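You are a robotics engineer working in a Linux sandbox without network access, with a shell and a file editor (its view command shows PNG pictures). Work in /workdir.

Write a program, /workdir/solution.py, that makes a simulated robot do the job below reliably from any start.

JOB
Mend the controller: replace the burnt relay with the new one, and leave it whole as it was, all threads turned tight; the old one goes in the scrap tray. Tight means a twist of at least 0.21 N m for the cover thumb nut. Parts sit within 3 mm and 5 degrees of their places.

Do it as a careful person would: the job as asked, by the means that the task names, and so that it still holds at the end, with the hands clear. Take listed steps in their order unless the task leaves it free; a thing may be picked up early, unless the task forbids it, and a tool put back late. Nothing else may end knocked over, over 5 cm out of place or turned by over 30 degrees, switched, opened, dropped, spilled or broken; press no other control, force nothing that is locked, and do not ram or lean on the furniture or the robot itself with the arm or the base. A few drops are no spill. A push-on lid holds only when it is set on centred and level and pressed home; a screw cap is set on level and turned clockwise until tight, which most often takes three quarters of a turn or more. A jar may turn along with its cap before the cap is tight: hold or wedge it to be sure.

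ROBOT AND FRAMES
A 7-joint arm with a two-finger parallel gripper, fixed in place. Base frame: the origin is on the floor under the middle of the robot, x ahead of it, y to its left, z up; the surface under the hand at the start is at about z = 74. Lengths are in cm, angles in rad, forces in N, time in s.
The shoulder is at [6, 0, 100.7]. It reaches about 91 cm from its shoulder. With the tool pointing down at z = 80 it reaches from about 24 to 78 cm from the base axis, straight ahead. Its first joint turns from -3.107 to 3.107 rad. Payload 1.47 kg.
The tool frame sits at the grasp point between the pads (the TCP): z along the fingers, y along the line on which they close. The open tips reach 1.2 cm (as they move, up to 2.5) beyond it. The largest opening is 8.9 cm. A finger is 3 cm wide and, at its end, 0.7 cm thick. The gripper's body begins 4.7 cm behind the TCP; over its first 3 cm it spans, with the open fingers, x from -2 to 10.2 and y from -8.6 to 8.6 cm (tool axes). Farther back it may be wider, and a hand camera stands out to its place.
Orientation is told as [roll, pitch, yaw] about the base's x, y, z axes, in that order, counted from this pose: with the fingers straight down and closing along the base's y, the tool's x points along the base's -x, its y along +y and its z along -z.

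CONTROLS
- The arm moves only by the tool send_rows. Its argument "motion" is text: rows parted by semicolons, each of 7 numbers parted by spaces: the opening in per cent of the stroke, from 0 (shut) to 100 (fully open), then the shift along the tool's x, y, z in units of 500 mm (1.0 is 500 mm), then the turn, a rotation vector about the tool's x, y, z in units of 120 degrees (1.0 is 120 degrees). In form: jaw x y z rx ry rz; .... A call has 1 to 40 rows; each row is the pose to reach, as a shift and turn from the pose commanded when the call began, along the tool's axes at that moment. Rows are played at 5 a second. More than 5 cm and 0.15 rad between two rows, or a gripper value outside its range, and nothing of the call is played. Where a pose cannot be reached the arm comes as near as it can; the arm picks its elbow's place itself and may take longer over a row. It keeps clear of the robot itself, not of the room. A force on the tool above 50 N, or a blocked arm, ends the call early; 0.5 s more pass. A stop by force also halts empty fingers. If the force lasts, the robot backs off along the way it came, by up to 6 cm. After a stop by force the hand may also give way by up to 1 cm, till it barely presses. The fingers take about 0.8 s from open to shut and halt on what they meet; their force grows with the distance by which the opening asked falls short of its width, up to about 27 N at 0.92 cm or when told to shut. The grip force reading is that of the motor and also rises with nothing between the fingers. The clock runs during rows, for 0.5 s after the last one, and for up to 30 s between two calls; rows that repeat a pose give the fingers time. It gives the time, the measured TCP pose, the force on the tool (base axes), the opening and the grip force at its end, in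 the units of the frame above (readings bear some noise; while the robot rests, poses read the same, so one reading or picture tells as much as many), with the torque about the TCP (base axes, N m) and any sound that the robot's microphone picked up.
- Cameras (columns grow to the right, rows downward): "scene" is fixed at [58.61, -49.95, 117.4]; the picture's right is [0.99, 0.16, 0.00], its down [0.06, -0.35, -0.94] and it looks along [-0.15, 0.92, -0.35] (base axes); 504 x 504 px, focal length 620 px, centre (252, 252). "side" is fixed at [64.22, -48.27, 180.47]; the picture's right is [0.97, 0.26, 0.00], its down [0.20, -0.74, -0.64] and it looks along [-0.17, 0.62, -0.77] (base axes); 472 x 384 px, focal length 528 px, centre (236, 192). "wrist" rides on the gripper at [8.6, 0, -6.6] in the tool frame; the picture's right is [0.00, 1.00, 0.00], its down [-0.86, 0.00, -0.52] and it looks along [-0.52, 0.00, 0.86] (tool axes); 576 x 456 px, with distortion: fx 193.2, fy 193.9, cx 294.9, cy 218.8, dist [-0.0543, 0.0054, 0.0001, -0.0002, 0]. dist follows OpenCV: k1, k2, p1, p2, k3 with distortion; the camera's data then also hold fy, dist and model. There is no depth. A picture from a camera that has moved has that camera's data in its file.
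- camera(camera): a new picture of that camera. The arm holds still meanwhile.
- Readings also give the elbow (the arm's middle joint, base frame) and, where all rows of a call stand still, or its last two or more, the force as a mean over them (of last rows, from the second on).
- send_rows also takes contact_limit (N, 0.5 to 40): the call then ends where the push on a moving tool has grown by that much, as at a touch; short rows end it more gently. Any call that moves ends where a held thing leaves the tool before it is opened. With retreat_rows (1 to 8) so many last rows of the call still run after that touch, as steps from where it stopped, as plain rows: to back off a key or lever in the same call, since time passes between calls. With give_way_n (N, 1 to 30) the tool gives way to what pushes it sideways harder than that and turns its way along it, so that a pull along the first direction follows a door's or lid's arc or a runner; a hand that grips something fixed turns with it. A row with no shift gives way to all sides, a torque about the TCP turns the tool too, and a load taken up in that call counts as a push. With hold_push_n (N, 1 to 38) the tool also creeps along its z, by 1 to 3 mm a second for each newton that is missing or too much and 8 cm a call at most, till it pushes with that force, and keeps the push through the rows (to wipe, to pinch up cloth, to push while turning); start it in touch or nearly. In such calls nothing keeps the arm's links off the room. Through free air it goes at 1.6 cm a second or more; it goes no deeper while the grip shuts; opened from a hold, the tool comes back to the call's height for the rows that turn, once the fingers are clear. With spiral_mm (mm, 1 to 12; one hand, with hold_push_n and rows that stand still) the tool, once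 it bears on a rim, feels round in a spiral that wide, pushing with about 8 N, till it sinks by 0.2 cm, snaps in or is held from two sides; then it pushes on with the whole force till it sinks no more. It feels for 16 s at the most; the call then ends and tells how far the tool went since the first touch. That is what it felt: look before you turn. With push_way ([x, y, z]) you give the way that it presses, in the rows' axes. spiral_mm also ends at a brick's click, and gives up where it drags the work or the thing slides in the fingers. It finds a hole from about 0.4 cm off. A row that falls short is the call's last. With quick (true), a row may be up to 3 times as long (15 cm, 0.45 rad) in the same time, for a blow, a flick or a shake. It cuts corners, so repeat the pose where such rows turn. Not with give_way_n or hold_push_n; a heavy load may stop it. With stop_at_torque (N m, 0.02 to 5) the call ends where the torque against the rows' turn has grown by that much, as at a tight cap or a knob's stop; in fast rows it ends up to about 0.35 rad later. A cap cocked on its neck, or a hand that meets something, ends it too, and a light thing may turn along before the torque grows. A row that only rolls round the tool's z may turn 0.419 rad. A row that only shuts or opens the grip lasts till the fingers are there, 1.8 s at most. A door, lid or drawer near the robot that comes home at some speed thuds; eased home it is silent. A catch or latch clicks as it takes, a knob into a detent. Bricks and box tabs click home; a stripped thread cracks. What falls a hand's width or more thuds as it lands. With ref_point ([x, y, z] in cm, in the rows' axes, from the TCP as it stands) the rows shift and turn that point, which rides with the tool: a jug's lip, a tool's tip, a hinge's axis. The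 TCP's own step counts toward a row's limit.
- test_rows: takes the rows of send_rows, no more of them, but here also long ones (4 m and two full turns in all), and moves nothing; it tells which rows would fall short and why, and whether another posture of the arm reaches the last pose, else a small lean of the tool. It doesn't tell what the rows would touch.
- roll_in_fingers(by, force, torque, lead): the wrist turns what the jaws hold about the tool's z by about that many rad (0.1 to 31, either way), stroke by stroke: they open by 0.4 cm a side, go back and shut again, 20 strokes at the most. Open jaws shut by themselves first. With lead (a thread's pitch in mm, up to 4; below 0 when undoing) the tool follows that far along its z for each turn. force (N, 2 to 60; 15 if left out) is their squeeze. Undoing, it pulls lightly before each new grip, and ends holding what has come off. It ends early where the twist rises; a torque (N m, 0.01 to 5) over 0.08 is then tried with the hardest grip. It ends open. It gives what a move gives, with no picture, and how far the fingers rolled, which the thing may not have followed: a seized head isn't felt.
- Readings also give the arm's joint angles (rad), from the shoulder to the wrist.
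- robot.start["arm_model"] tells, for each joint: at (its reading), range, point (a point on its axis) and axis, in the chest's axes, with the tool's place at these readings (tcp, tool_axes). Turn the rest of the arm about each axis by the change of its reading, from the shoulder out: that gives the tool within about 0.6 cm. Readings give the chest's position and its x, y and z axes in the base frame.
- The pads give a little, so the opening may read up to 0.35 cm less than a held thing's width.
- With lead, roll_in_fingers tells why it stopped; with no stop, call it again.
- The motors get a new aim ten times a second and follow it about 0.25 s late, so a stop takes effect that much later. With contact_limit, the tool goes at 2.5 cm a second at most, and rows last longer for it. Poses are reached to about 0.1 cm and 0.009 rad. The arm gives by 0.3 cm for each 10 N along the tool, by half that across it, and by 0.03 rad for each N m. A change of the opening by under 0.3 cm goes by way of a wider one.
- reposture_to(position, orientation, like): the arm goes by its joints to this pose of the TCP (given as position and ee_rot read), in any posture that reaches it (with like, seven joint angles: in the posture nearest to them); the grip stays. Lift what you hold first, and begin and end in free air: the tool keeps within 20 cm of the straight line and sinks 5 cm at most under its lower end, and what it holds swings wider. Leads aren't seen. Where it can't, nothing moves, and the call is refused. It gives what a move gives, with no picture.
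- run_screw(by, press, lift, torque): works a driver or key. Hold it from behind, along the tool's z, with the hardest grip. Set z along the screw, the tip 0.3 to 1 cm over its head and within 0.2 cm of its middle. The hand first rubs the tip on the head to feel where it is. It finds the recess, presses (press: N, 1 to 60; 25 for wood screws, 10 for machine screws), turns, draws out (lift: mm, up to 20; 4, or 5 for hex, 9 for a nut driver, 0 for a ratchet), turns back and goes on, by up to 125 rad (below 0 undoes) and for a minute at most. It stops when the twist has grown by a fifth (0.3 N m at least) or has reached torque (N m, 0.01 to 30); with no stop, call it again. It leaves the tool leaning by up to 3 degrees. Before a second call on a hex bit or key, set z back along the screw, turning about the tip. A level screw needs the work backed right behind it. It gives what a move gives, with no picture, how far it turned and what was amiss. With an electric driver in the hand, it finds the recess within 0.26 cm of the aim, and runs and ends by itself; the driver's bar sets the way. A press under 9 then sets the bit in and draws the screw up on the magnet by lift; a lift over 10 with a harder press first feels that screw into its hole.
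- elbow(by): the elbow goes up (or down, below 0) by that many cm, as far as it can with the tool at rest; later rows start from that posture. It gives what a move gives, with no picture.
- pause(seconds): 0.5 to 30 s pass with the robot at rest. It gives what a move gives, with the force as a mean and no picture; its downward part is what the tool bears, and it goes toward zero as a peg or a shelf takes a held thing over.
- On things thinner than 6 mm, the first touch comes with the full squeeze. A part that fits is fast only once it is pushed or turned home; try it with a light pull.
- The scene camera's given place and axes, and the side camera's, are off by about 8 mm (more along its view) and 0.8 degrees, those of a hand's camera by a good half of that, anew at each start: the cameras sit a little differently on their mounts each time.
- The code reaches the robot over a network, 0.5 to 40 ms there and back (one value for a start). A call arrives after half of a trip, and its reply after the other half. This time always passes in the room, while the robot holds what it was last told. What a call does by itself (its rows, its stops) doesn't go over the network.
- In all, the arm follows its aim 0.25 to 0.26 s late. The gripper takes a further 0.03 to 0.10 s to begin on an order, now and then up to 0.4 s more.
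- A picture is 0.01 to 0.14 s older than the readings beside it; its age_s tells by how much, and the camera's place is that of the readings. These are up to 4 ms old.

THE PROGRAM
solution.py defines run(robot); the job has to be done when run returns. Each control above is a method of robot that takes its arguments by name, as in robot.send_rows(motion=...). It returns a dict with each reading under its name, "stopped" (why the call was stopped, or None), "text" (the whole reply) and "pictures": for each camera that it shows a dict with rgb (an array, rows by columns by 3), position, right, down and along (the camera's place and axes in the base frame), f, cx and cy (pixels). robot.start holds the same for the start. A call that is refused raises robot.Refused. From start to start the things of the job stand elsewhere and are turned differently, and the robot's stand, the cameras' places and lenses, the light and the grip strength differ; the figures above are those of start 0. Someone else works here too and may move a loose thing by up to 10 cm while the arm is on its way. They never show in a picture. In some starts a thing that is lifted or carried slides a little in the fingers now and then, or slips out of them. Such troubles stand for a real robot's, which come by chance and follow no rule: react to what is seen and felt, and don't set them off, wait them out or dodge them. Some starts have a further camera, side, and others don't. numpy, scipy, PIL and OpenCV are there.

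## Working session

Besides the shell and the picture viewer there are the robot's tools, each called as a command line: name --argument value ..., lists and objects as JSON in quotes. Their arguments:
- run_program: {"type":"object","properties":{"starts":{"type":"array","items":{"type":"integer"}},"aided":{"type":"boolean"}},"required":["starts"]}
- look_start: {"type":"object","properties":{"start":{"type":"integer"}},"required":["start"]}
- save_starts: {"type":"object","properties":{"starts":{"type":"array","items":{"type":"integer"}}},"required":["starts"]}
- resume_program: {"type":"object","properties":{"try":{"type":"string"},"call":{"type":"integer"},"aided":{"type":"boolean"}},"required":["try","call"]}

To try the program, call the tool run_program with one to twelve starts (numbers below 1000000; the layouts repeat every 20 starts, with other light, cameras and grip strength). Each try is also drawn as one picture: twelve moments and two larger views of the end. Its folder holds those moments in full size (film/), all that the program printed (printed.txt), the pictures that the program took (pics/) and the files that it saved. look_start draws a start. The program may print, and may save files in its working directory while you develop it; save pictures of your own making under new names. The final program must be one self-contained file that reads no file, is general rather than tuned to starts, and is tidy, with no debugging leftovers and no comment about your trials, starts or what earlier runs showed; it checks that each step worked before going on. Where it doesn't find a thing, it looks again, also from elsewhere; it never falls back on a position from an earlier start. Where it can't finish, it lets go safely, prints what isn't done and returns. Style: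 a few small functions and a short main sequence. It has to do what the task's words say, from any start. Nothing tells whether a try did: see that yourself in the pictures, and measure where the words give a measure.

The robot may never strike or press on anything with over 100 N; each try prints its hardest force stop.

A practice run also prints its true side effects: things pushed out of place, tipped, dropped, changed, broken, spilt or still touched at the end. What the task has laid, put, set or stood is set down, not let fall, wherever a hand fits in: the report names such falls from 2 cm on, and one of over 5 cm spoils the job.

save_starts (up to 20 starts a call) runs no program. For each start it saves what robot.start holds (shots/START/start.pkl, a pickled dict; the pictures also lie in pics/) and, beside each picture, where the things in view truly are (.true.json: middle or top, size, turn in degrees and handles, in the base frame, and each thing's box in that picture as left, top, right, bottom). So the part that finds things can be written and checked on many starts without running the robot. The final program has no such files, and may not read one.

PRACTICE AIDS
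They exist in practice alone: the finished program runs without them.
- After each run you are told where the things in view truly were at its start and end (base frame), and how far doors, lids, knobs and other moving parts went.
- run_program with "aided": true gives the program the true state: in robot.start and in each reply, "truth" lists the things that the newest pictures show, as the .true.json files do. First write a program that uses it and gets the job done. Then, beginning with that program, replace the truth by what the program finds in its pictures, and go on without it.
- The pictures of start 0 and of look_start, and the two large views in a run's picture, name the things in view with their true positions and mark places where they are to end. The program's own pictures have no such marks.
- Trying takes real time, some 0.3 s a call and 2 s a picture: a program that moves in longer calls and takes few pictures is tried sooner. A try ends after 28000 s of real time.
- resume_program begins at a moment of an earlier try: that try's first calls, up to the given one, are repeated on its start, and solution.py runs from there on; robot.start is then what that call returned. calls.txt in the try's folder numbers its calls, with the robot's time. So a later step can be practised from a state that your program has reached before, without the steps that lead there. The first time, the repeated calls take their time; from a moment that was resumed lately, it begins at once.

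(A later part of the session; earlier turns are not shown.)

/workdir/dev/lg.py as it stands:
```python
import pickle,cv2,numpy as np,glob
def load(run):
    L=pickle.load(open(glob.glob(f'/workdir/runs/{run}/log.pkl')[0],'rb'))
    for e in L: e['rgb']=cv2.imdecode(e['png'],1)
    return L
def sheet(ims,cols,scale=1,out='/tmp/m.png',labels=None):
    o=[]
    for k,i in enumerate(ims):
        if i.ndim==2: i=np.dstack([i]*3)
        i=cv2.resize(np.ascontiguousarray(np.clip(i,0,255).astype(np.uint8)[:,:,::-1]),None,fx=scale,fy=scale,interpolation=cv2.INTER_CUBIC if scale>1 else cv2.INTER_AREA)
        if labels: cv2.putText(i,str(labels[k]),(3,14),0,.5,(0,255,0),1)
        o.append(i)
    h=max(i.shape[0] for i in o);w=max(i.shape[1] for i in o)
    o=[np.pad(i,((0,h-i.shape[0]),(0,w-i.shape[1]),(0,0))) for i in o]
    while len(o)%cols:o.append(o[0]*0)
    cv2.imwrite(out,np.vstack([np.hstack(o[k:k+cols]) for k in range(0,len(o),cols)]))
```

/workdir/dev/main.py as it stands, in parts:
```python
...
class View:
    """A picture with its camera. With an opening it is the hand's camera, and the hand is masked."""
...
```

run_program --starts '[0,2,3,4,5,7,8,9,13,16,18,6]' --aided true

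```text
start 0: the program ran to its end; ended at 864 s after 534 calls; force stops 0; side effects: none; picture: runs/013_start0/film.png
truly, at the start (base frame, cm): controller cover middle [44.3, 38.9, 82.7], turned -45.0 degrees; relay middle [68.5, 7.8, 76.5], turned 57.0 degrees; cover thumb nut middle [36.6, 46.5, 82.4], turned -45.0 degrees; cover thumb nut middle [51.9, 31.3, 82.4], turned -45.0 degrees; scrap tray top [66.2, 25.5, 74.4], turned -45.0 degrees; kiln controller middle [44.3, 38.9, 78.2], turned -45.0 degrees
truly, at the end (base frame, cm): controller cover middle [44.2, 38.9, 82.7], turned -45.0 degrees; relay middle [44.2, 38.9, 77.8], turned 135.0 degrees; cover thumb nut middle [36.6, 46.5, 82.4], turned -139.0 degrees; cover thumb nut middle [51.9, 31.3, 82.4], turned -170.0 degrees; burnt relay middle [66.2, 25.4, 76.9], turned 1.0 degrees; scrap tray top [66.2, 25.5, 74.4], turned -45.0 degrees; kiln controller middle [44.3, 38.9, 78.2], turned -45.0 degrees; leaflet middle [56.8, 59.6, 87.3], turned -41.0 degrees; spares holder middle [54.9, 16.3, 75.1], turned -45.0 degrees; scrap tray middle [66.2, 25.5, 75.5], turned -45.0 degrees
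put_back: it slipped out of the fingers
The controller is mended.
sim 864.0 wall 1218 pics 86

start 2: the program ran to its end; ended at 885 s after 564 calls; force stops 0; side effects: none; picture: runs/013_start2/film.png
truly, at the start (base frame, cm): controller cover middle [37.2, 38.9, 82.7], turned -45.0 degrees; relay middle [36.6, 18.9, 76.5], turned 129.0 degrees; cover thumb nut middle [29.6, 46.5, 82.4], turned -45.0 degrees; cover thumb nut middle [44.8, 31.3, 82.4], turned -45.0 degrees; scrap tray top [59.1, 25.5, 74.4], turned -45.0 degrees; kiln controller middle [37.2, 38.9, 78.2], turned -45.0 degrees; spares holder middle [47.8, 16.3, 75.1], turned -45.0 degrees
truly, at the end (base frame, cm): controller cover middle [37.1, 38.8, 82.7], turned -45.0 degrees; relay middle [37.2, 38.9, 77.8], turned 135.0 degrees; cover thumb nut middle [29.6, 46.5, 82.4], turned -121.0 degrees; cover thumb nut middle [44.8, 31.2, 82.4], turned -9.0 degrees; burnt relay middle [59.2, 25.4, 76.9], turned 0.0 degrees; scrap tray top [59.1, 25.5, 74.4], turned -45.0 degrees; kiln controller middle [37.2, 38.9, 78.2], turned -45.0 degrees; leaflet middle [45.7, 65.8, 87.3], turned -41.0 degrees; spares holder middle [47.8, 16.3, 75.1], turned -45.0 degrees; scrap tray middle [59.1, 25.5, 75.5], turned -45.0 degrees
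The controller is mended.
sim 884.5 wall 1214 pics 113

start 3: the program ran to its end; ended at 858 s after 516 calls; force stops 0; side effects: none; picture: runs/013_start3/film.png
truly, at the start (base frame, cm): controller cover middle [37.2, 38.9, 82.7], turned -45.0 degrees; relay middle [46.8, 8.6, 76.5], turned 54.0 degrees; cover thumb nut middle [29.6, 46.5, 82.4], turned -45.0 degrees; cover thumb nut middle [44.8, 31.3, 82.4], turned -45.0 degrees; scrap tray top [59.1, 25.5, 74.4], turned -45.0 degrees; kiln controller middle [37.2, 38.9, 78.2], turned -45.0 degrees; spares holder middle [47.8, 16.3, 75.1], turned -45.0 degrees; leaflet middle [48.9, 59.1, 87.3], turned -53.0 degrees; scrap tray middle [59.1, 25.5, 75.5], turned -45.0 degrees
truly, at the end (base frame, cm): controller cover middle [37.1, 38.8, 82.7], turned -45.0 degrees; relay middle [37.1, 38.9, 77.8], turned 135.0 degrees; cover thumb nut middle [29.5, 46.5, 82.4], turned -121.0 degrees; cover thumb nut middle [44.8, 31.3, 82.4], turned -27.0 degrees; burnt relay middle [59.2, 25.3, 76.9], turned 0.0 degrees; scrap tray top [59.1, 25.5, 74.4], turned -45.0 degrees; kiln controller middle [37.2, 38.9, 78.2], turned -45.0 degrees; leaflet middle [48.9, 59.1, 87.3], turned -53.0 degrees; spares holder middle [47.8, 16.3, 75.1], turned -45.0 degrees; scrap tray middle [59.1, 25.5, 75.5], turned -45.0 degrees
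The controller is mended.
sim 858.4 wall 1215 pics 81

start 4: the program ran to its end; ended at 857 s after 508 calls; force stops 0; side effects: none; picture: runs/013_start4/film.png
truly, at the start (base frame, cm): controller cover middle [40.7, 42.4, 82.7], turned -45.0 degrees; relay middle [41.7, 19.7, 76.5], turned 162.0 degrees; cover thumb nut middle [33.1, 50.1, 82.4], turned -45.0 degrees; cover thumb nut middle [48.4, 34.8, 82.4], turned -45.0 degrees; scrap tray top [62.6, 29.0, 74.4], turned -45.0 degrees; spares holder middle [51.3, 19.8, 75.1], turned -45.0 degrees
truly, at the end (base frame, cm): controller cover middle [40.6, 42.4, 82.7], turned -45.0 degrees; relay middle [40.8, 42.3, 77.8], turned 135.0 degrees; cover thumb nut middle [33.1, 50.0, 82.4], turned 173.0 degrees; cover thumb nut middle [48.3, 34.7, 82.4], turned -24.0 degrees; burnt relay middle [62.6, 28.8, 76.9], turned 0.0 degrees; scrap tray top [62.7, 29.0, 74.4], turned -45.0 degrees; kiln controller middle [40.7, 42.4, 78.2], turned -45.0 degrees; leaflet middle [66.2, 58.1, 87.3], turned -47.0 degrees; spares holder middle [51.3, 19.8, 75.1], turned -45.0 degrees; scrap tray middle [62.7, 29.0, 75.5], turned -45.0 degrees
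The controller is mended.
sim 856.9 wall 1232 pics 78

start 5: the program ran to its end; ended at 990 s after 647 calls; force stops 0; side effects: none; picture: runs/013_start5/film.png
truly, at the start (base frame, cm): controller cover middle [37.2, 38.9, 82.7], turned -45.0 degrees; relay middle [56.3, 8.5, 76.5], turned -8.0 degrees; cover thumb nut middle [29.6, 46.5, 82.4], turned -45.0 degrees; cover thumb nut middle [44.8, 31.3, 82.4], turned -45.0 degrees; scrap tray top [59.1, 25.5, 74.4], turned -45.0 degrees; kiln controller middle [37.2, 38.9, 78.2], turned -45.0 degrees; spares holder middle [47.8, 16.3, 75.1], turned -45.0 degrees; scrap tray middle [59.1, 25.5, 75.5], turned -45.0 degrees; leaflet middle [60.0, 48.3, 87.3], turned -46.0 degrees
truly, at the end (base frame, cm): controller cover middle [37.2, 39.0, 82.7], turned -45.0 degrees; relay middle [37.2, 38.9, 77.8], turned -45.0 degrees; cover thumb nut middle [29.6, 46.5, 82.4], turned -34.0 degrees; cover thumb nut middle [44.8, 31.2, 82.4], turned -31.0 degrees; burnt relay middle [58.9, 25.5, 76.9], turned 0.0 degrees; scrap tray top [59.2, 25.5, 74.4], turned -45.0 degrees; kiln controller middle [37.2, 38.9, 78.2], turned -45.0 degrees; leaflet middle [60.0, 48.3, 87.3], turned -46.0 degrees; spares holder middle [47.8, 16.3, 75.1], turned -45.0 degrees; scrap tray middle [59.2, 25.5, 75.5], turned -45.0 degrees
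screw_on: the right thumb nut has moved
screw_on: something is in the way of the right thumb nut
screw_on: something is in the way of the right thumb nut
screw_on: something is in the way of the right thumb nut
The controller is mended.
sim 989.8 wall 1354 pics 138

start 7: the program ran to its end; ended at 847 s after 536 calls; force stops 0; side effects: none; picture: runs/013_start7/film.png
truly, at the start (base frame, cm): controller cover middle [40.7, 35.4, 82.7], turned -45.0 degrees; relay middle [36.2, 20.2, 76.5], turned 132.0 degrees; cover thumb nut middle [33.1, 43.0, 82.4], turned -45.0 degrees; cover thumb nut middle [48.4, 27.7, 82.4], turned -45.0 degrees; scrap tray top [62.6, 21.9, 74.4], turned -45.0 degrees; kiln controller middle [40.7, 35.4, 78.2], turned -45.0 degrees; leaflet middle [48.3, 61.3, 87.3], turned -40.0 degrees
truly, at the end (base frame, cm): controller cover middle [40.7, 35.3, 82.7], turned -45.0 degrees; relay middle [40.7, 35.3, 77.8], turned 135.0 degrees; cover thumb nut middle [33.1, 43.0, 82.4], turned -112.0 degrees; cover thumb nut middle [48.3, 27.7, 82.4], turned -12.0 degrees; burnt relay middle [62.6, 22.0, 76.9], turned 0.0 degrees; scrap tray top [62.6, 21.9, 74.4], turned -45.0 degrees; kiln controller middle [40.7, 35.3, 78.2], turned -45.0 degrees; leaflet middle [48.3, 61.3, 87.3], turned -40.0 degrees; spares holder middle [51.3, 12.7, 75.1], turned -45.0 degrees; scrap tray middle [62.6, 21.9, 75.5], turned -45.0 degrees
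The controller is mended.
sim 847.2 wall 1196 pics 113

start 8: the program ran to its end; ended at 1580 s after 1201 calls; force stops 0; side effects: none; picture: runs/013_start8/film.png
truly, at the start (base frame, cm): controller cover middle [47.8, 28.3, 82.7], turned -45.0 degrees; relay middle [41.0, 14.0, 76.5], turned -137.0 degrees; cover thumb nut middle [40.2, 35.9, 82.4], turned -45.0 degrees; cover thumb nut middle [55.4, 20.6, 82.4], turned -45.0 degrees; scrap tray top [69.7, 14.8, 74.4], turned -45.0 degrees
truly, at the end (base frame, cm): keeper bar middle [15.6, 41.3, 74.4], turned -45.0 degrees; controller cover middle [26.6, 49.5, 75.3], turned -45.0 degrees; relay middle [43.4, 32.7, 77.8], turned -45.0 degrees; relay middle [41.0, 14.0, 76.5], turned -137.0 degrees; relay middle [52.2, 23.9, 77.8], turned -45.0 degrees; cover thumb nut middle [30.2, 26.1, 74.7], turned 3.0 degrees; cover thumb nut middle [35.8, 20.5, 74.7], turned -4.0 degrees; burnt relay middle [47.8, 28.3, 77.8], turned -45.0 degrees; scrap tray top [69.7, 14.8, 74.4], turned -45.0 degrees; kiln controller middle [47.8, 28.3, 78.2], turned -45.0 degrees; leaflet middle [62.3, 51.2, 87.3], turned -47.0 degrees
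scrap: the scrap tray is not to be seen
scrap: the scrap tray is not to be seen
scrap: the scrap tray is not to be seen
scrap: the scrap tray is not to be seen
scrap: the scrap tray is not to be seen
scrap: the scrap tray is not to be seen
Not done: put the burnt relay in the scrap tray; plug in the new relay; put the keeper bar back; put the cover back; screw on the right nut; screw on the left nut
sim 1579.6 wall 2306 pics 511

start 9: the program ran to its end; ended at 861 s after 535 calls; force stops 0; side effects: none; picture: runs/013_start9/film.png
truly, at the start (base frame, cm): controller cover middle [37.2, 31.8, 82.7], turned -45.0 degrees; relay middle [32.3, 15.4, 76.5], turned 47.0 degrees; cover thumb nut middle [29.6, 39.5, 82.4], turned -45.0 degrees; cover thumb nut middle [44.8, 24.2, 82.4], turned -45.0 degrees; scrap tray top [59.1, 18.4, 74.4], turned -45.0 degrees; spares holder middle [47.8, 9.2, 75.1], turned -45.0 degrees; scrap tray middle [59.1, 18.4, 75.5], turned -45.0 degrees; kiln controller middle [37.2, 31.8, 78.2], turned -45.0 degrees
truly, at the end (base frame, cm): controller cover middle [37.1, 31.8, 82.7], turned -45.0 degrees; relay middle [37.2, 31.7, 77.8], turned -45.0 degrees; cover thumb nut middle [29.6, 39.4, 82.4], turned 22.0 degrees; cover thumb nut middle [44.8, 24.1, 82.4], turned -62.0 degrees; burnt relay middle [59.0, 18.3, 76.9], turned -91.0 degrees; scrap tray top [59.1, 18.4, 74.4], turned -45.0 degrees; kiln controller middle [37.2, 31.8, 78.2], turned -45.0 degrees; leaflet middle [53.0, 48.8, 87.3], turned -44.0 degrees; spares holder middle [47.8, 9.2, 75.1], turned -45.0 degrees; scrap tray middle [59.1, 18.4, 75.5], turned -45.0 degrees
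The controller is mended.
sim 860.8 wall 1172 pics 105

start 13: the program ran to its end; ended at 817 s after 488 calls; force stops 0; side effects: none; picture: runs/013_start13/film.png
truly, at the start (base frame, cm): controller cover middle [44.3, 31.8, 82.7], turned -45.0 degrees; relay middle [42.7, 13.0, 76.5], turned -113.0 degrees; cover thumb nut middle [36.6, 39.5, 82.4], turned -45.0 degrees; cover thumb nut middle [51.9, 24.2, 82.4], turned -45.0 degrees; scrap tray top [62.6, 18.7, 74.4], turned -107.0 degrees; spares holder middle [54.9, 9.2, 75.1], turned -45.0 degrees; kiln controller middle [44.3, 31.8, 78.2], turned -45.0 degrees; scrap tray middle [62.6, 18.7, 75.5], turned -107.0 degrees
truly, at the end (base frame, cm): controller cover middle [44.2, 31.8, 82.7], turned -45.0 degrees; relay middle [44.3, 31.8, 77.8], turned -45.0 degrees; cover thumb nut middle [36.6, 39.4, 82.4], turned -52.0 degrees; cover thumb nut middle [51.9, 24.1, 82.4], turned 136.0 degrees; burnt relay middle [62.6, 18.7, 76.9], turned -62.0 degrees; scrap tray top [62.6, 18.7, 74.4], turned -107.0 degrees; kiln controller middle [44.3, 31.8, 78.2], turned -45.0 degrees; leaflet middle [57.9, 55.6, 87.3], turned -54.0 degrees; scrap tray middle [62.6, 18.7, 75.5], turned -107.0 degrees; spares holder middle [54.9, 9.2, 75.1], turned -45.0 degrees
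The controller is mended.
sim 816.9 wall 1142 pics 77

start 16: the program ran to its end; ended at 3590 s after 1294 calls; force stops 0; side effects: none; picture: runs/013_start16/film.png
truly, at the start (base frame, cm): controller cover middle [37.2, 31.8, 82.7], turned -45.0 degrees; relay middle [66.7, 10.2, 76.5], turned 111.0 degrees; cover thumb nut middle [29.6, 39.5, 82.4], turned -45.0 degrees; cover thumb nut middle [44.8, 24.2, 82.4], turned -45.0 degrees; scrap tray top [59.1, 18.4, 74.4], turned -45.0 degrees; spares holder middle [47.8, 9.2, 75.1], turned -45.0 degrees; scrap tray middle [59.1, 18.4, 75.5], turned -45.0 degrees; kiln controller middle [37.2, 31.8, 78.2], turned -45.0 degrees
truly, at the end (base frame, cm): keeper bar middle [5.0, 45.1, 74.4], turned -45.0 degrees; controller cover middle [16.1, 53.2, 75.3], turned -45.0 degrees; relay middle [32.7, 36.2, 77.8], turned -45.0 degrees; relay middle [66.7, 10.2, 76.5], turned 111.0 degrees; relay middle [41.4, 27.4, 77.8], turned -45.0 degrees; cover thumb nut middle [19.3, 29.8, 74.7], turned -3.0 degrees; cover thumb nut middle [24.9, 24.2, 74.7], turned 16.0 degrees; burnt relay middle [35.9, 32.8, 78.8], turned 135.0 degrees; scrap tray top [59.1, 18.4, 74.4], turned -45.0 degrees; scrap tray middle [59.1, 18.4, 75.5], turned -45.0 degrees; spares holder middle [47.9, 9.2, 75.1], turned -45.0 degrees; leaflet middle [59.5, 42.4, 87.3], turned -44.0 degrees; kiln controller middle [37.1, 31.8, 78.2], turned -45.0 degrees
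scrap: it slipped out of the fingers
scrap: the burnt relay is not to be seen
scrap: the burnt relay is not to be seen
scrap: the burnt relay is out of reach
scrap: something is in the way of the burnt relay
scrap: the burnt relay is not to be seen
Not done: put the burnt relay in the scrap tray; plug in the new relay; put the keeper bar back; put the cover back; screw on the right nut; screw on the left nut
sim 3589.5 wall 5262 pics 493

start 18: the program ran to its end; ended at 821 s after 525 calls; force stops 0; side effects: none; picture: runs/013_start18/film.png
truly, at the start (base frame, cm): controller cover middle [47.8, 35.4, 82.7], turned -45.0 degrees; relay middle [53.8, 17.4, 75.7], turned -172.0 degrees; cover thumb nut middle [40.2, 43.0, 82.4], turned -45.0 degrees; cover thumb nut middle [55.4, 27.7, 82.4], turned -45.0 degrees; scrap tray top [66.1, 24.4, 74.4], turned 42.0 degrees; kiln controller middle [47.8, 35.4, 78.2], turned -45.0 degrees; leaflet middle [65.5, 56.4, 87.3], turned -39.0 degrees; scrap tray middle [66.1, 24.4, 75.5], turned 42.0 degrees
truly, at the end (base frame, cm): keeper bar middle [15.5, 48.4, 74.4], turned -45.0 degrees; controller cover middle [26.5, 56.7, 75.3], turned -45.0 degrees; relay middle [43.4, 39.7, 77.8], turned -45.0 degrees; relay middle [41.8, 20.1, 75.7], turned 25.0 degrees; relay middle [52.2, 31.0, 77.8], turned -45.0 degrees; cover thumb nut middle [30.1, 33.2, 74.7], turned -166.0 degrees; cover thumb nut middle [35.9, 27.5, 74.7], turned -18.0 degrees; burnt relay middle [66.2, 24.3, 76.9], turned -48.0 degrees; scrap tray top [66.1, 24.4, 74.4], turned 42.0 degrees; spares holder middle [56.1, 8.9, 75.1], turned -51.0 degrees; kiln controller middle [47.8, 35.4, 78.2], turned -45.0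 degrees; scrap tray middle [66.1, 24.4, 75.5], turned 42.0 degrees
plug_in: the new relay is out of reach
plug_in: the new relay is out of reach
plug_in: the new relay is out of reach
plug_in: the new relay is out of reach
plug_in: the new relay is out of reach
plug_in: the new relay is out of reach
Not done: plug in the new relay; put the keeper bar back; put the cover back; screw on the right nut; screw on the left nut
sim 820.8 wall 1060 pics 92

start 6: the program ran to its end; ended at 1111 s after 767 calls; force stops 0; side effects: none; picture: runs/013_start6/film.png
truly, at the start (base frame, cm): controller cover middle [44.3, 46.0, 82.7], turned -45.0 degrees; relay middle [64.2, 21.2, 76.5], turned -70.0 degrees; cover thumb nut middle [36.6, 53.6, 82.4], turned -45.0 degrees; cover thumb nut middle [51.9, 38.3, 82.4], turned -45.0 degrees; scrap tray top [66.2, 32.5, 74.4], turned -45.0 degrees; spares holder middle [54.9, 23.3, 75.1], turned -45.0 degrees; kiln controller middle [44.3, 46.0, 78.2], turned -45.0 degrees; scrap tray middle [66.2, 32.5, 75.5], turned -45.0 degrees
truly, at the end (base frame, cm): controller cover middle [44.2, 45.9, 82.7], turned -45.0 degrees; relay middle [44.3, 45.9, 77.8], turned -45.0 degrees; cover thumb nut middle [34.1, 42.3, 75.4], turned -100.0 degrees; cover thumb nut middle [51.9, 38.3, 82.4], turned -153.0 degrees; burnt relay middle [66.2, 32.5, 76.9], turned 0.0 degrees; scrap tray top [66.2, 32.6, 74.4], turned -45.0 degrees; kiln controller middle [44.2, 45.9, 78.2], turned -45.0 degrees; leaflet middle [56.3, 68.5, 87.3], turned -57.0 degrees
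screw_on: it slipped out of the fingers
screw_on: the left thumb nut is not to be seen
screw_on: the left thumb nut is not to be seen
screw_on: the left thumb nut is not to be seen
screw_on: the left thumb nut is not to be seen
screw_on: the left thumb nut is not to be seen
Not done: screw on the left nut
sim 1110.8 wall 1506 pics 224
```

```bash
cd /workdir/runs; for s in 0 2 3 4 5 7 9 13 16 6 18; do echo "-- $s"; grep "has_slid True\|!!\|confirm False\|reposture" 013_start$s/trace.txt | cut -c1-175 | head -9; done; echo; grep -h "has_slid False" 013_start*/trace.txt | sed 's/\[ */[/' | awk '{gsub(/[][]/,"");n=$7;if(n=="right"||n=="left")n="nut"; d=$6-$5; if(d>m[n])m[n]=d; if(!(n in lo)||$5<lo[n])lo[n]=$5}END{for(n in m)print n,"max gain",m[n],"min score",lo[n]}'
```

```text
-- 0
  283.6     reposture_to {'position': [np.float64(37.20291550818733), np.float64(31.812527738132786), np.float64(106.98987490496654)], 'orientation': [0, 0, np.float64(-2.4341
  461.3 * has_slid True [0.35 0.83] new relay held [ 0.14 -0.04 -5.64 -0.   -0.02  0.  ] ERR [ 0.08 -0.04 -0.05] yaw -0.3 tilt 1/0 cpu 0.3
  516.3 !! put it slipped out of the fingers
  596.3 * has_slid True [0.25 0.97] cover held [ 0.07  0.03 -3.48 -0.   -0.   -0.  ] ERR [0.04 0.02 0.01] yaw -0.4 tilt 0/0 cpu 1.1
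-- 2
   29.8     reposture_to {'position': [np.float64(30.110548952817986), np.float64(31.844676916368492), np.float64(107.01412121441594)], 'orientation': [0, 0, np.float64(-2.328
-- 3
   29.6     reposture_to {'position': [np.float64(30.1250446669684), np.float64(31.887266356761096), np.float64(107.02663480667782)], 'orientation': [0, 0, np.float64(-2.32778
  397.8 * has_slid True [0.27 0.73] burnt relay held [-0.02  0.04 -4.7   0.   -0.04  0.  ] ERR [-0.08  0.02  0.01] yaw -0.4 tilt 2/0 cpu 0.2
-- 4
  155.9     reposture_to {'position': [np.float64(33.65991675813531), np.float64(35.33415639552299), np.float64(107.02185951818872)], 'orientation': [0, 0, np.float64(-2.33193
-- 5
  239.4 * has_slid True [0.08 0.52] left thumb nut held [-0.55  0.06 -2.53 -0.    0.03  0.01] ERR [-0.05 -0.46  0.35] yaw 72.9 tilt 1/0 cpu 0.2
  266.3     reposture_to {'position': [np.float64(30.04390462784622), np.float64(31.802040902472758), np.float64(107.0611073899205)], 'orientation': [0, 0, np.float64(-2.32777
  640.7 !! grasp the right thumb nut has moved
  671.3 !! grasp something is in the way of the right thumb nut
  696.5 !! grasp something is in the way of the right thumb nut
  726.4 !! grasp something is in the way of the right thumb nut
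-- 7
  246.2 * has_slid True [0.12 0.54] left thumb nut held [ 0.22 -0.   -3.01  0.   -0.15 -0.  ] ERR [-0.04  0.24 -0.13] yaw -30.9 tilt 9/1 cpu 0.2
-- 9
   30.7     reposture_to {'position': [np.float64(30.08047270787266), np.float64(24.75194306282868), np.float64(107.00679244575494)], 'orientation': [0, 0, np.float64(-2.45306
  466.0     reposture_to {'position': [np.float64(30.05303631768972), np.float64(24.684119416547027), np.float64(107.00679244575494)], 'orientation': [0, 0, np.float64(-2.4539
-- 13
   30.2     reposture_to {'position': [np.float64(37.16322799549784), np.float64(24.69015663640496), np.float64(106.94793483171154)], 'orientation': [0, 0, np.float64(-2.55518
  170.6     reposture_to {'position': [np.float64(37.18280852671169), np.float64(24.68669047589772), np.float64(106.94793483171154)], 'orientation': [0, 0, np.float64(-2.55548
-- 16
   32.1     reposture_to {'position': [np.float64(30.083807044915353), np.float64(24.778424372023327), np.float64(107.03609940812072)], 'orientation': [0, 0, np.float64(-2.452
  362.7     reposture_to {'position': [np.float64(29.91062385173875), np.float64(24.738091249340307), np.float64(107.03609940812072)], 'orientation': [0, 0, np.float64(-2.4505
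 1062.9 !! find the burnt relay is not to be seen
 1062.9 !! grasp the burnt relay is not to be seen
 1984.4 !! find the burnt relay is not to be seen
 1984.4 !! grasp the burnt relay is not to be seen
 2709.9 !! find the burnt relay is out of reach
 2709.9 !! grasp the burnt relay is out of reach
 2969.3 !! grasp something is in the way of the burnt relay
-- 6
  289.1     reposture_to {'position': [np.float64(37.14424508250496), np.float64(38.87806674792979), np.float64(107.00223858041905)], 'orientation': [0, 0, np.float64(-2.33339
  844.6 !! find the left thumb nut is not to be seen
  844.6 !! grasp the left thumb nut is not to be seen
  906.1 !! find the left thumb nut is not to be seen
  906.1 !! grasp the left thumb nut is not to be seen
  980.8 !! find the left thumb nut is not to be seen
  980.8 !! grasp the left thumb nut is not to be seen
 1033.3 !! find the left thumb nut is not to be seen
 1033.3 !! grasp the left thumb nut is not to be seen
-- 18
  472.7 !! grasp the new relay is out of reach
  520.8 !! put the new relay is out of reach
  575.2 !! put the new relay is out of reach
  632.5 !! put the new relay is out of reach
  689.4 !! put the new relay is out of reach
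  798.5 !! put the new relay is out of reach

new max gain 0.1 min score 0.57
nut max gain 0.34 min score 0.22
cover max gain 0.01 min score 0.89
burnt max gain 0.11 min score 0.48
keeper max gain 0.12 min score 0.6
```

```bash
cd /workdir/dev; cat > show.py <<'EOF'
import sys
from u2 import *
def view(e): return View(e,e['w'],e['mount'],e['balance'])
def pics(specs,cols=4,scale=.8,gamma=.8):
    ims=[];lab=[]
    for run,idx in specs:
        L=load(run)
        for i in idx: ims.append(255*(L[i]['rgb']/255)**gamma); lab.append(f"{run[4:]} {i} {L[i]['tag'][-32:]}")
    sheet(ims,cols,scale,labels=lab)
EOF
cd ../runs; grep "PIC\|spot\|=====" 013_start8/trace.txt | cut -c1-130 | sed -n '9,16p;44,60p'; grep -A12 "slipped" 013_start16/trace.txt | cut -c1-200| head -5;  grep -B4 -A14 "slipped" 013_start6/trace.txt | cut -c1-200
```

```text
   23.9 ===== survey [] ERR [ 0.03 -0.05  0.  ] yaw -0.03
   29.4    PIC 7 survey>look_from>look
   32.0    PIC 8 survey>look_from>look
   34.7    PIC 9 survey>look_from>look
   34.7 * spot scrap tray [25.    5.92  0.87  0.01 -0.    0.  ] ERR [ 0.02 -0.05 -0.23] yaw 0.1 tilt 0/0 cpu 0.4
   34.7 * spot new relay [  5.31 -14.86   0.     0.     0.     1.6 ] ERR [0.05 0.05 0.  ] yaw 3.5 tilt 0/0 cpu 0.7
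   34.7 ===== take_off ['right thumb nut'] ERR [ 0.03 -0.05  0.  ] yaw -0.03
   40.1    PIC 10 take_off>unscrew>grasp>find>measure_case>look_from>look
  352.5    PIC 32 scrap>find>inspect>look
  352.5 * spot scrap tray None none cpu 1.7
  352.5    PIC 33 scrap>find>look
  352.5 * spot scrap tray [25.35  6.    0.49  0.02  0.02  3.14] ERR [0.37 0.02 0.49] yaw -0.1 tilt 1/None cpu 0.3
  356.1    PIC 34 scrap>find>inspect>look
  357.7    PIC 35 scrap>find>inspect>look
  357.7 * spot scrap tray None none cpu 1.6
  357.7    PIC 36 scrap>find>look
  357.7 * spot scrap tray [25.41  6.02  0.5   0.03  0.02  3.14] ERR [0.42 0.03 0.5 ] yaw -0.1 tilt 1/None cpu 0.3
  363.1    PIC 37 scrap>find>look_from>look
  363.1 * spot scrap tray [25.07  5.93  0.72 -0.01 -0.01  3.14] ERR [ 0.07 -0.06 -0.38] yaw -0.0 tilt 1/0 cpu 0.2
  366.8    PIC 38 scrap>find>inspect>look
  368.4    PIC 39 scrap>find>inspect>look
  368.4 * spot scrap tray None none cpu 1.6
  368.4    PIC 40 scrap>find>look
  368.4 * spot scrap tray [25.31  5.99  0.45  0.   -0.04 -3.14] ERR [0.31 0.   0.45] yaw 0.2 tilt 1/None cpu 0.3
  371.9    PIC 41 scrap>find>inspect>look
```

```bash
cd /workdir/runs; grep "PIC\|spot\|!!\|has_slid\|left the" 013_start5/trace.txt | awk '($1>230 && $1<260) || ($1>620 && $1<790)' | cut -c1-150 | grep -v measure_case | head -44; grep "PIC" 013_start6/trace.txt | awk '$1>760 && $1<830' | cut -c1-100|head;  grep "PIC" 013_start16/trace.txt | awk '$1>385 && $1<470' | cut -c1-100|head -8; grep "left the" 013_start*/trace.txt | cut -c1-220
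```

```text
  239.4    PIC 16 take_off>lay_aside>put>carry>has_slid>look
  239.4 * has_slid True [0.08 0.52] left thumb nut held [-0.55  0.06 -2.53 -0.    0.03  0.01] ERR [-0.05 -0.46  0.35] yaw 72.9 tilt 1/0 cpu 0.2
  240.8    PIC 17 take_off>lay_aside>put>carry>has_slid>look
  240.8 * has_slid False [0.53 0.54] left thumb nut held [-0.55  0.06 -2.53 -0.    0.03  0.01] ERR [-0.09 -0.46  0.31] yaw 73.4 tilt 0/1 cpu 0.2
  249.4    PIC 18 take_off>lay_aside>put>has_slid>look
  249.4 * has_slid False [0.58 0.6 ] left thumb nut held [-0.55  0.06 -2.53 -0.    0.03  0.01] ERR [-0.04 -0.44  0.35] yaw 73.0 tilt 0/1 cpu 0.2
  255.9    PIC 19 take_off>confirm>look
  257.7    PIC 20 take_off>confirm>find>inspect>look
  259.3    PIC 21 take_off>confirm>find>inspect>look
  259.3 * spot left thumb nut [-10.92 -13.64   0.    -0.    -0.     1.54] ERR [ 0.01 -0.1   0.  ] yaw 71.1 tilt 0/0 cpu 0.3
  625.1    PIC 103 screw_on>start_nut>look_from>look
  630.9    PIC 104 screw_on>start_nut>take>grasp>find>inspect>look
  632.4    PIC 105 screw_on>start_nut>take>grasp>find>inspect>look
  632.4 * spot right thumb nut [ -2.94 -14.09   0.    -0.     0.    -2.46] ERR [-0.01 -0.12  0.  ] yaw -16.6 tilt 0/0 cpu 0.3
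  640.7    PIC 106 screw_on>start_nut>take>grasp>look
  640.7 !! grasp the right thumb nut has moved
  657.0    PIC 109 screw_on>start_nut>look_from>look
  662.1    PIC 110 screw_on>start_nut>take>grasp>find>inspect>look
  663.6    PIC 111 screw_on>start_nut>take>grasp>find>inspect>look
  663.6 * spot right thumb nut [ -1.78 -11.38   0.     0.     0.     2.73] ERR [-0.05 -0.15  0.  ] yaw -80.4 tilt 0/0 cpu 0.4
  671.3 !! grasp something is in the way of the right thumb nut
  686.1    PIC 114 screw_on>start_nut>look_from>look
  690.2    PIC 115 screw_on>start_nut>take>grasp>find>inspect>look
  691.8    PIC 116 screw_on>start_nut>take>grasp>find>inspect>look
  691.8 * spot right thumb nut [ -1.74 -11.29   0.     0.     0.     2.73] ERR [-0.03 -0.08  0.  ] yaw -80.2 tilt 0/0 cpu 0.7
  696.5 !! grasp something is in the way of the right thumb nut
  715.8    PIC 119 screw_on>start_nut>look_from>look
  718.7    PIC 120 screw_on>start_nut>take>grasp>find>inspect>look
  720.3    PIC 121 screw_on>start_nut>take>grasp>find>inspect>look
  720.3 * spot right thumb nut [ -1.83 -11.3    0.     0.     0.     2.73] ERR [-0.12 -0.09  0.  ] yaw -80.5 tilt 0/0 cpu 0.9
  726.4 !! grasp something is in the way of the right thumb nut
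  740.9    PIC 124 screw_on>start_nut>look_from>look
  745.2    PIC 125 screw_on>start_nut>take>grasp>find>inspect>look
  746.8    PIC 126 screw_on>start_nut>take>grasp>find>inspect>look
  746.8 * spot right thumb nut [ -1.76 -11.38   0.     0.     0.     2.76] ERR [-0.05 -0.13  0.  ] yaw -78.7 tilt 0/0 cpu 0.8
  760.4    PIC 127 screw_on>start_nut>take>grasp>look
  770.6    PIC 128 screw_on>start_nut>carry>has_slid>look
  770.6 * has_slid False [0.8 0.8] right thumb nut held [ 0.02 -0.   -2.65  0.    0.01  1.56] ERR [ 0.04  0.16 -0.02] yaw -77.9 tilt 0/0 cpu 0.4
  762.6    PIC 104 screw_on>confirm>look
  765.1    PIC 105 screw_on>start_nut>measure_case>look_from>look
  768.5    PIC 106 screw_on>start_nut>measure_case>look_from>look
  770.2    PIC 107 screw_on>start_nut>look_from>look
  775.1    PIC 108 screw_on>start_nut>take>grasp>find>inspect>look
  776.8    PIC 109 screw_on>start_nut>take>grasp>find>inspect>look
  784.5    PIC 110 screw_on>start_nut>take>grasp>look
  799.3    PIC 111 screw_on>start_nut>measure_case>look_from>look
  802.7    PIC 112 screw_on>start_nut>measure_case>look_from>look
  804.4    PIC 113 screw_on>start_nut>look_from>look
  414.6    PIC 34 scrap>find>inspect>look
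  416.2    PIC 35 scrap>find>inspect>look
  420.1    PIC 36 scrap>take>grasp>find>look_from>look
  432.7    PIC 37 scrap>take>grasp>find>inspect>look
  434.3    PIC 38 scrap>take>grasp>find>inspect>look
  434.3    PIC 39 scrap>take>grasp>find>look
  449.9    PIC 40 scrap>take>grasp>find>inspect>look
  451.5    PIC 41 scrap>take>grasp>find>inspect>look
```

```bash
cd /workdir/runs; awk '$1>784 && $1<798' 013_start6/trace.txt | cut -c1-200; awk '$1>400 && $1<414' 013_start16/trace.txt | cut -c1-200; awk '$1>663.7 && $1<672 || $1>692 && $1<697' 013_start5/trace.txt | cut -c1-190; cd ../dev; python3 -c "
from show import *
pics([('013_start8',[34,35]),('013_start6',[112,114,116]),('013_start16',[34,35,36]),('013_start5',[16,111]),('013_start7',[16]),('013_start2',[16])])
"
```

```text
  784.5    start_nut>take>grasp>move  {'contact_limit': 4} [-10.99 -13.96   2.7    0.    -0.     1.1 ] F [0.7, 0.6, 0.4] Mz 0.0 w 4.46 q [ 0.13 -0.09  0.57 -2.26] 
  784.5    PIC 110 screw_on>start_nut>take>grasp>look
  786.0    start_nut>take>grasp>fingers   [-10.98 -13.96   2.7    0.    -0.     1.1 ] F [-0.5, -0.8, 0.5] Mz 0.02 w 2.75 q [ 0.13 -0.09  0.57 -2.26] 
  786.0 * grasp left thumb nut held [-0.02 -0.   -2.7  -0.    0.   -0.  ] cpu 1.4
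  788.1    start_nut>take>lift>rise>move  {'contact_limit': 30} [-10.91 -13.92   5.27   0.    -0.     1.1 ] F [0.2, -0.1, 0.0] Mz 0.01 w 2.75 q [ 0.15 -0.08  0.63 -2.27] 
  790.1    start_nut>carry>travel>rise>move   [-10.87 -13.98  13.9    0.    -0.     1.1 ] F [0.0, 0.6, 0.7] Mz 0.0 w 0.02 q [ 0.18 -0.04  0.86 -2.3 ] ['heard: thud']
  791.3    let_go>fingers   [-10.86 -13.97  13.9    0.    -0.     1.1 ] F [-0.4, 0.0, 0.4] Mz 0.0 w 1.4 q [ 0.18 -0.04  0.86 -2.3 ] 
  793.4    let_go>rise>move   [-10.95 -13.98  16.91   0.    -0.     1.1 ] F [-0.1, 0.1, -0.1] Mz -0.01 w 1.4 q [ 0.19 -0.03  0.94 -2.31] 
  794.6    let_go>travel>move   [-10.96 -13.98  16.89   0.    -0.     1.1 ] F [0.3, -0.9, -0.7] Mz 0.02 w 1.4 q [ 0.19 -0.03  0.94 -2.31] 
  795.9    rise>move   [-10.97 -13.96  21.02   0.    -0.     1.1 ] F [0.3, 0.4, -0.4] Mz 0.01 w 1.4 q [ 0.2  -0.01  1.06 -2.32] 
  796.8     elbow {'by': 20} [-10.98 -13.96  21.01   0.    -0.     1.1 ] F [-0.3, -0.1, 0.6] Mz 0.01 w 1.4 q [ 0.2  -0.01  1.06 -2.32] ['out of reach, approached as far as the arm can: row 1']
  401.0    take>grasp>fingers   [ 0.03  0.01  6.38 -0.01 -0.    3.13] F [1.9, 0.6, 0.1] Mz 0.02 w 3.4 q [ 0.99 -0.47  0.68  1.94] 
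  401.0 * grasp burnt relay held [ 0.05  0.01 -5.08  0.01  0.   -3.13] cpu 0.2
  403.1    take>lift>rise>move  {'contact_limit': 30} [-0.02 -0.07  8.93 -0.01  0.    3.13] F [0.6, 1.0, -1.1] Mz 0.01 w 3.4 q [ 1.1  -0.38  0.74  1.88] ['heard: pop']
  404.7    carry>travel>rise>move   [ 0.14  0.01 14.67  0.    0.01  3.14] F [-0.7, -0.4, -0.3] Mz 0.01 w 1.7 q [ 1.27 -0.09  0.87  1.66] 
  406.1    let_go>fingers   [ 0.15  0.   14.67  0.    0.01  3.14] F [-0.5, 0.0, -0.4] Mz -0.01 w 3.12 q [ 1.27 -0.09  0.87  1.66] 
  408.2    let_go>rise>move   [ 0.02 -0.03 17.64  0.    0.01  3.14] F [0.2, 0.2, -0.5] Mz -0.01 w 3.12 q [1.3  0.11 0.95 1.51] 
  409.4    let_go>travel>move   [ 0.02 -0.03 17.63  0.    0.01  3.14] F [-0.3, 0.5, 0.5] Mz 0.0 w 3.12 q [1.3  0.11 0.95 1.51] 
  410.7    rise>move   [ 0.05 -0.07 21.06  0.    0.01  3.14] F [0.1, -0.2, -0.1] Mz 0.03 w 3.12 q [1.21 0.21 1.07 1.42] 
  412.3     elbow {'by': 20} [ 0.08 -0.08 21.08  0.    0.01  3.13] F [0.3, -0.7, -0.2] Mz -0.01 w 3.12 q [0.3  0.02 1.05 1.57] ['out of reach, approached as far as the arm can: row 1']
  666.0    start_nut>take>grasp>travel>move   [ -1.77 -11.25  13.73   0.     0.     0.64] F [-0.2, 0.1, 0.0] Mz 0.03 w 4.37 q [ 0.22  0.05  0.81 -2.06] 
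  667.2    start_nut>take>grasp>settle   [ -1.84 -11.33  13.72   0.     0.     0.64] F [1.2, 0.9, 0.3] Mz 0.02 w 4.37 q [ 0.22  0.05  0.81 -2.06] 
  668.3    start_nut>take>grasp>settle   [ -1.78 -11.4   13.74   0.01  -0.     0.63] F [-1.0, 0.1, -0.7] Mz 0.0 w 4.37 q [ 0.23  0.04  0.8  -2.05] 
  671.3    start_nut>take>grasp>move  {'contact_limit': 4} [ -1.85 -11.33   8.52   0.    -0.     0.63] F [-1.8, -1.4, 2.3] Mz 0.07 w 4.37 q [ 0.24  0.01  0.64 -2.02] ['stopped in row 11: the
  671.3 !! grasp something is in the way of the right thumb nut
  693.7    start_nut>take>grasp>travel>move   [ -1.78 -11.31  13.87  -0.01  -0.     2.73] F [-0.4, -0.1, 0.0] Mz -0.02 w 4.37 q [0.42 0.08 0.82 2.11] 
  696.5    start_nut>take>grasp>move  {'contact_limit': 4} [ -1.75 -11.3    9.51   0.    -0.     2.73] F [0.3, -0.8, 0.0] Mz -0.02 w 4.37 q [0.43 0.03 0.67 2.14] ['stopped in row 9: the forc
  696.5 !! grasp something is in the way of the right thumb nut
```

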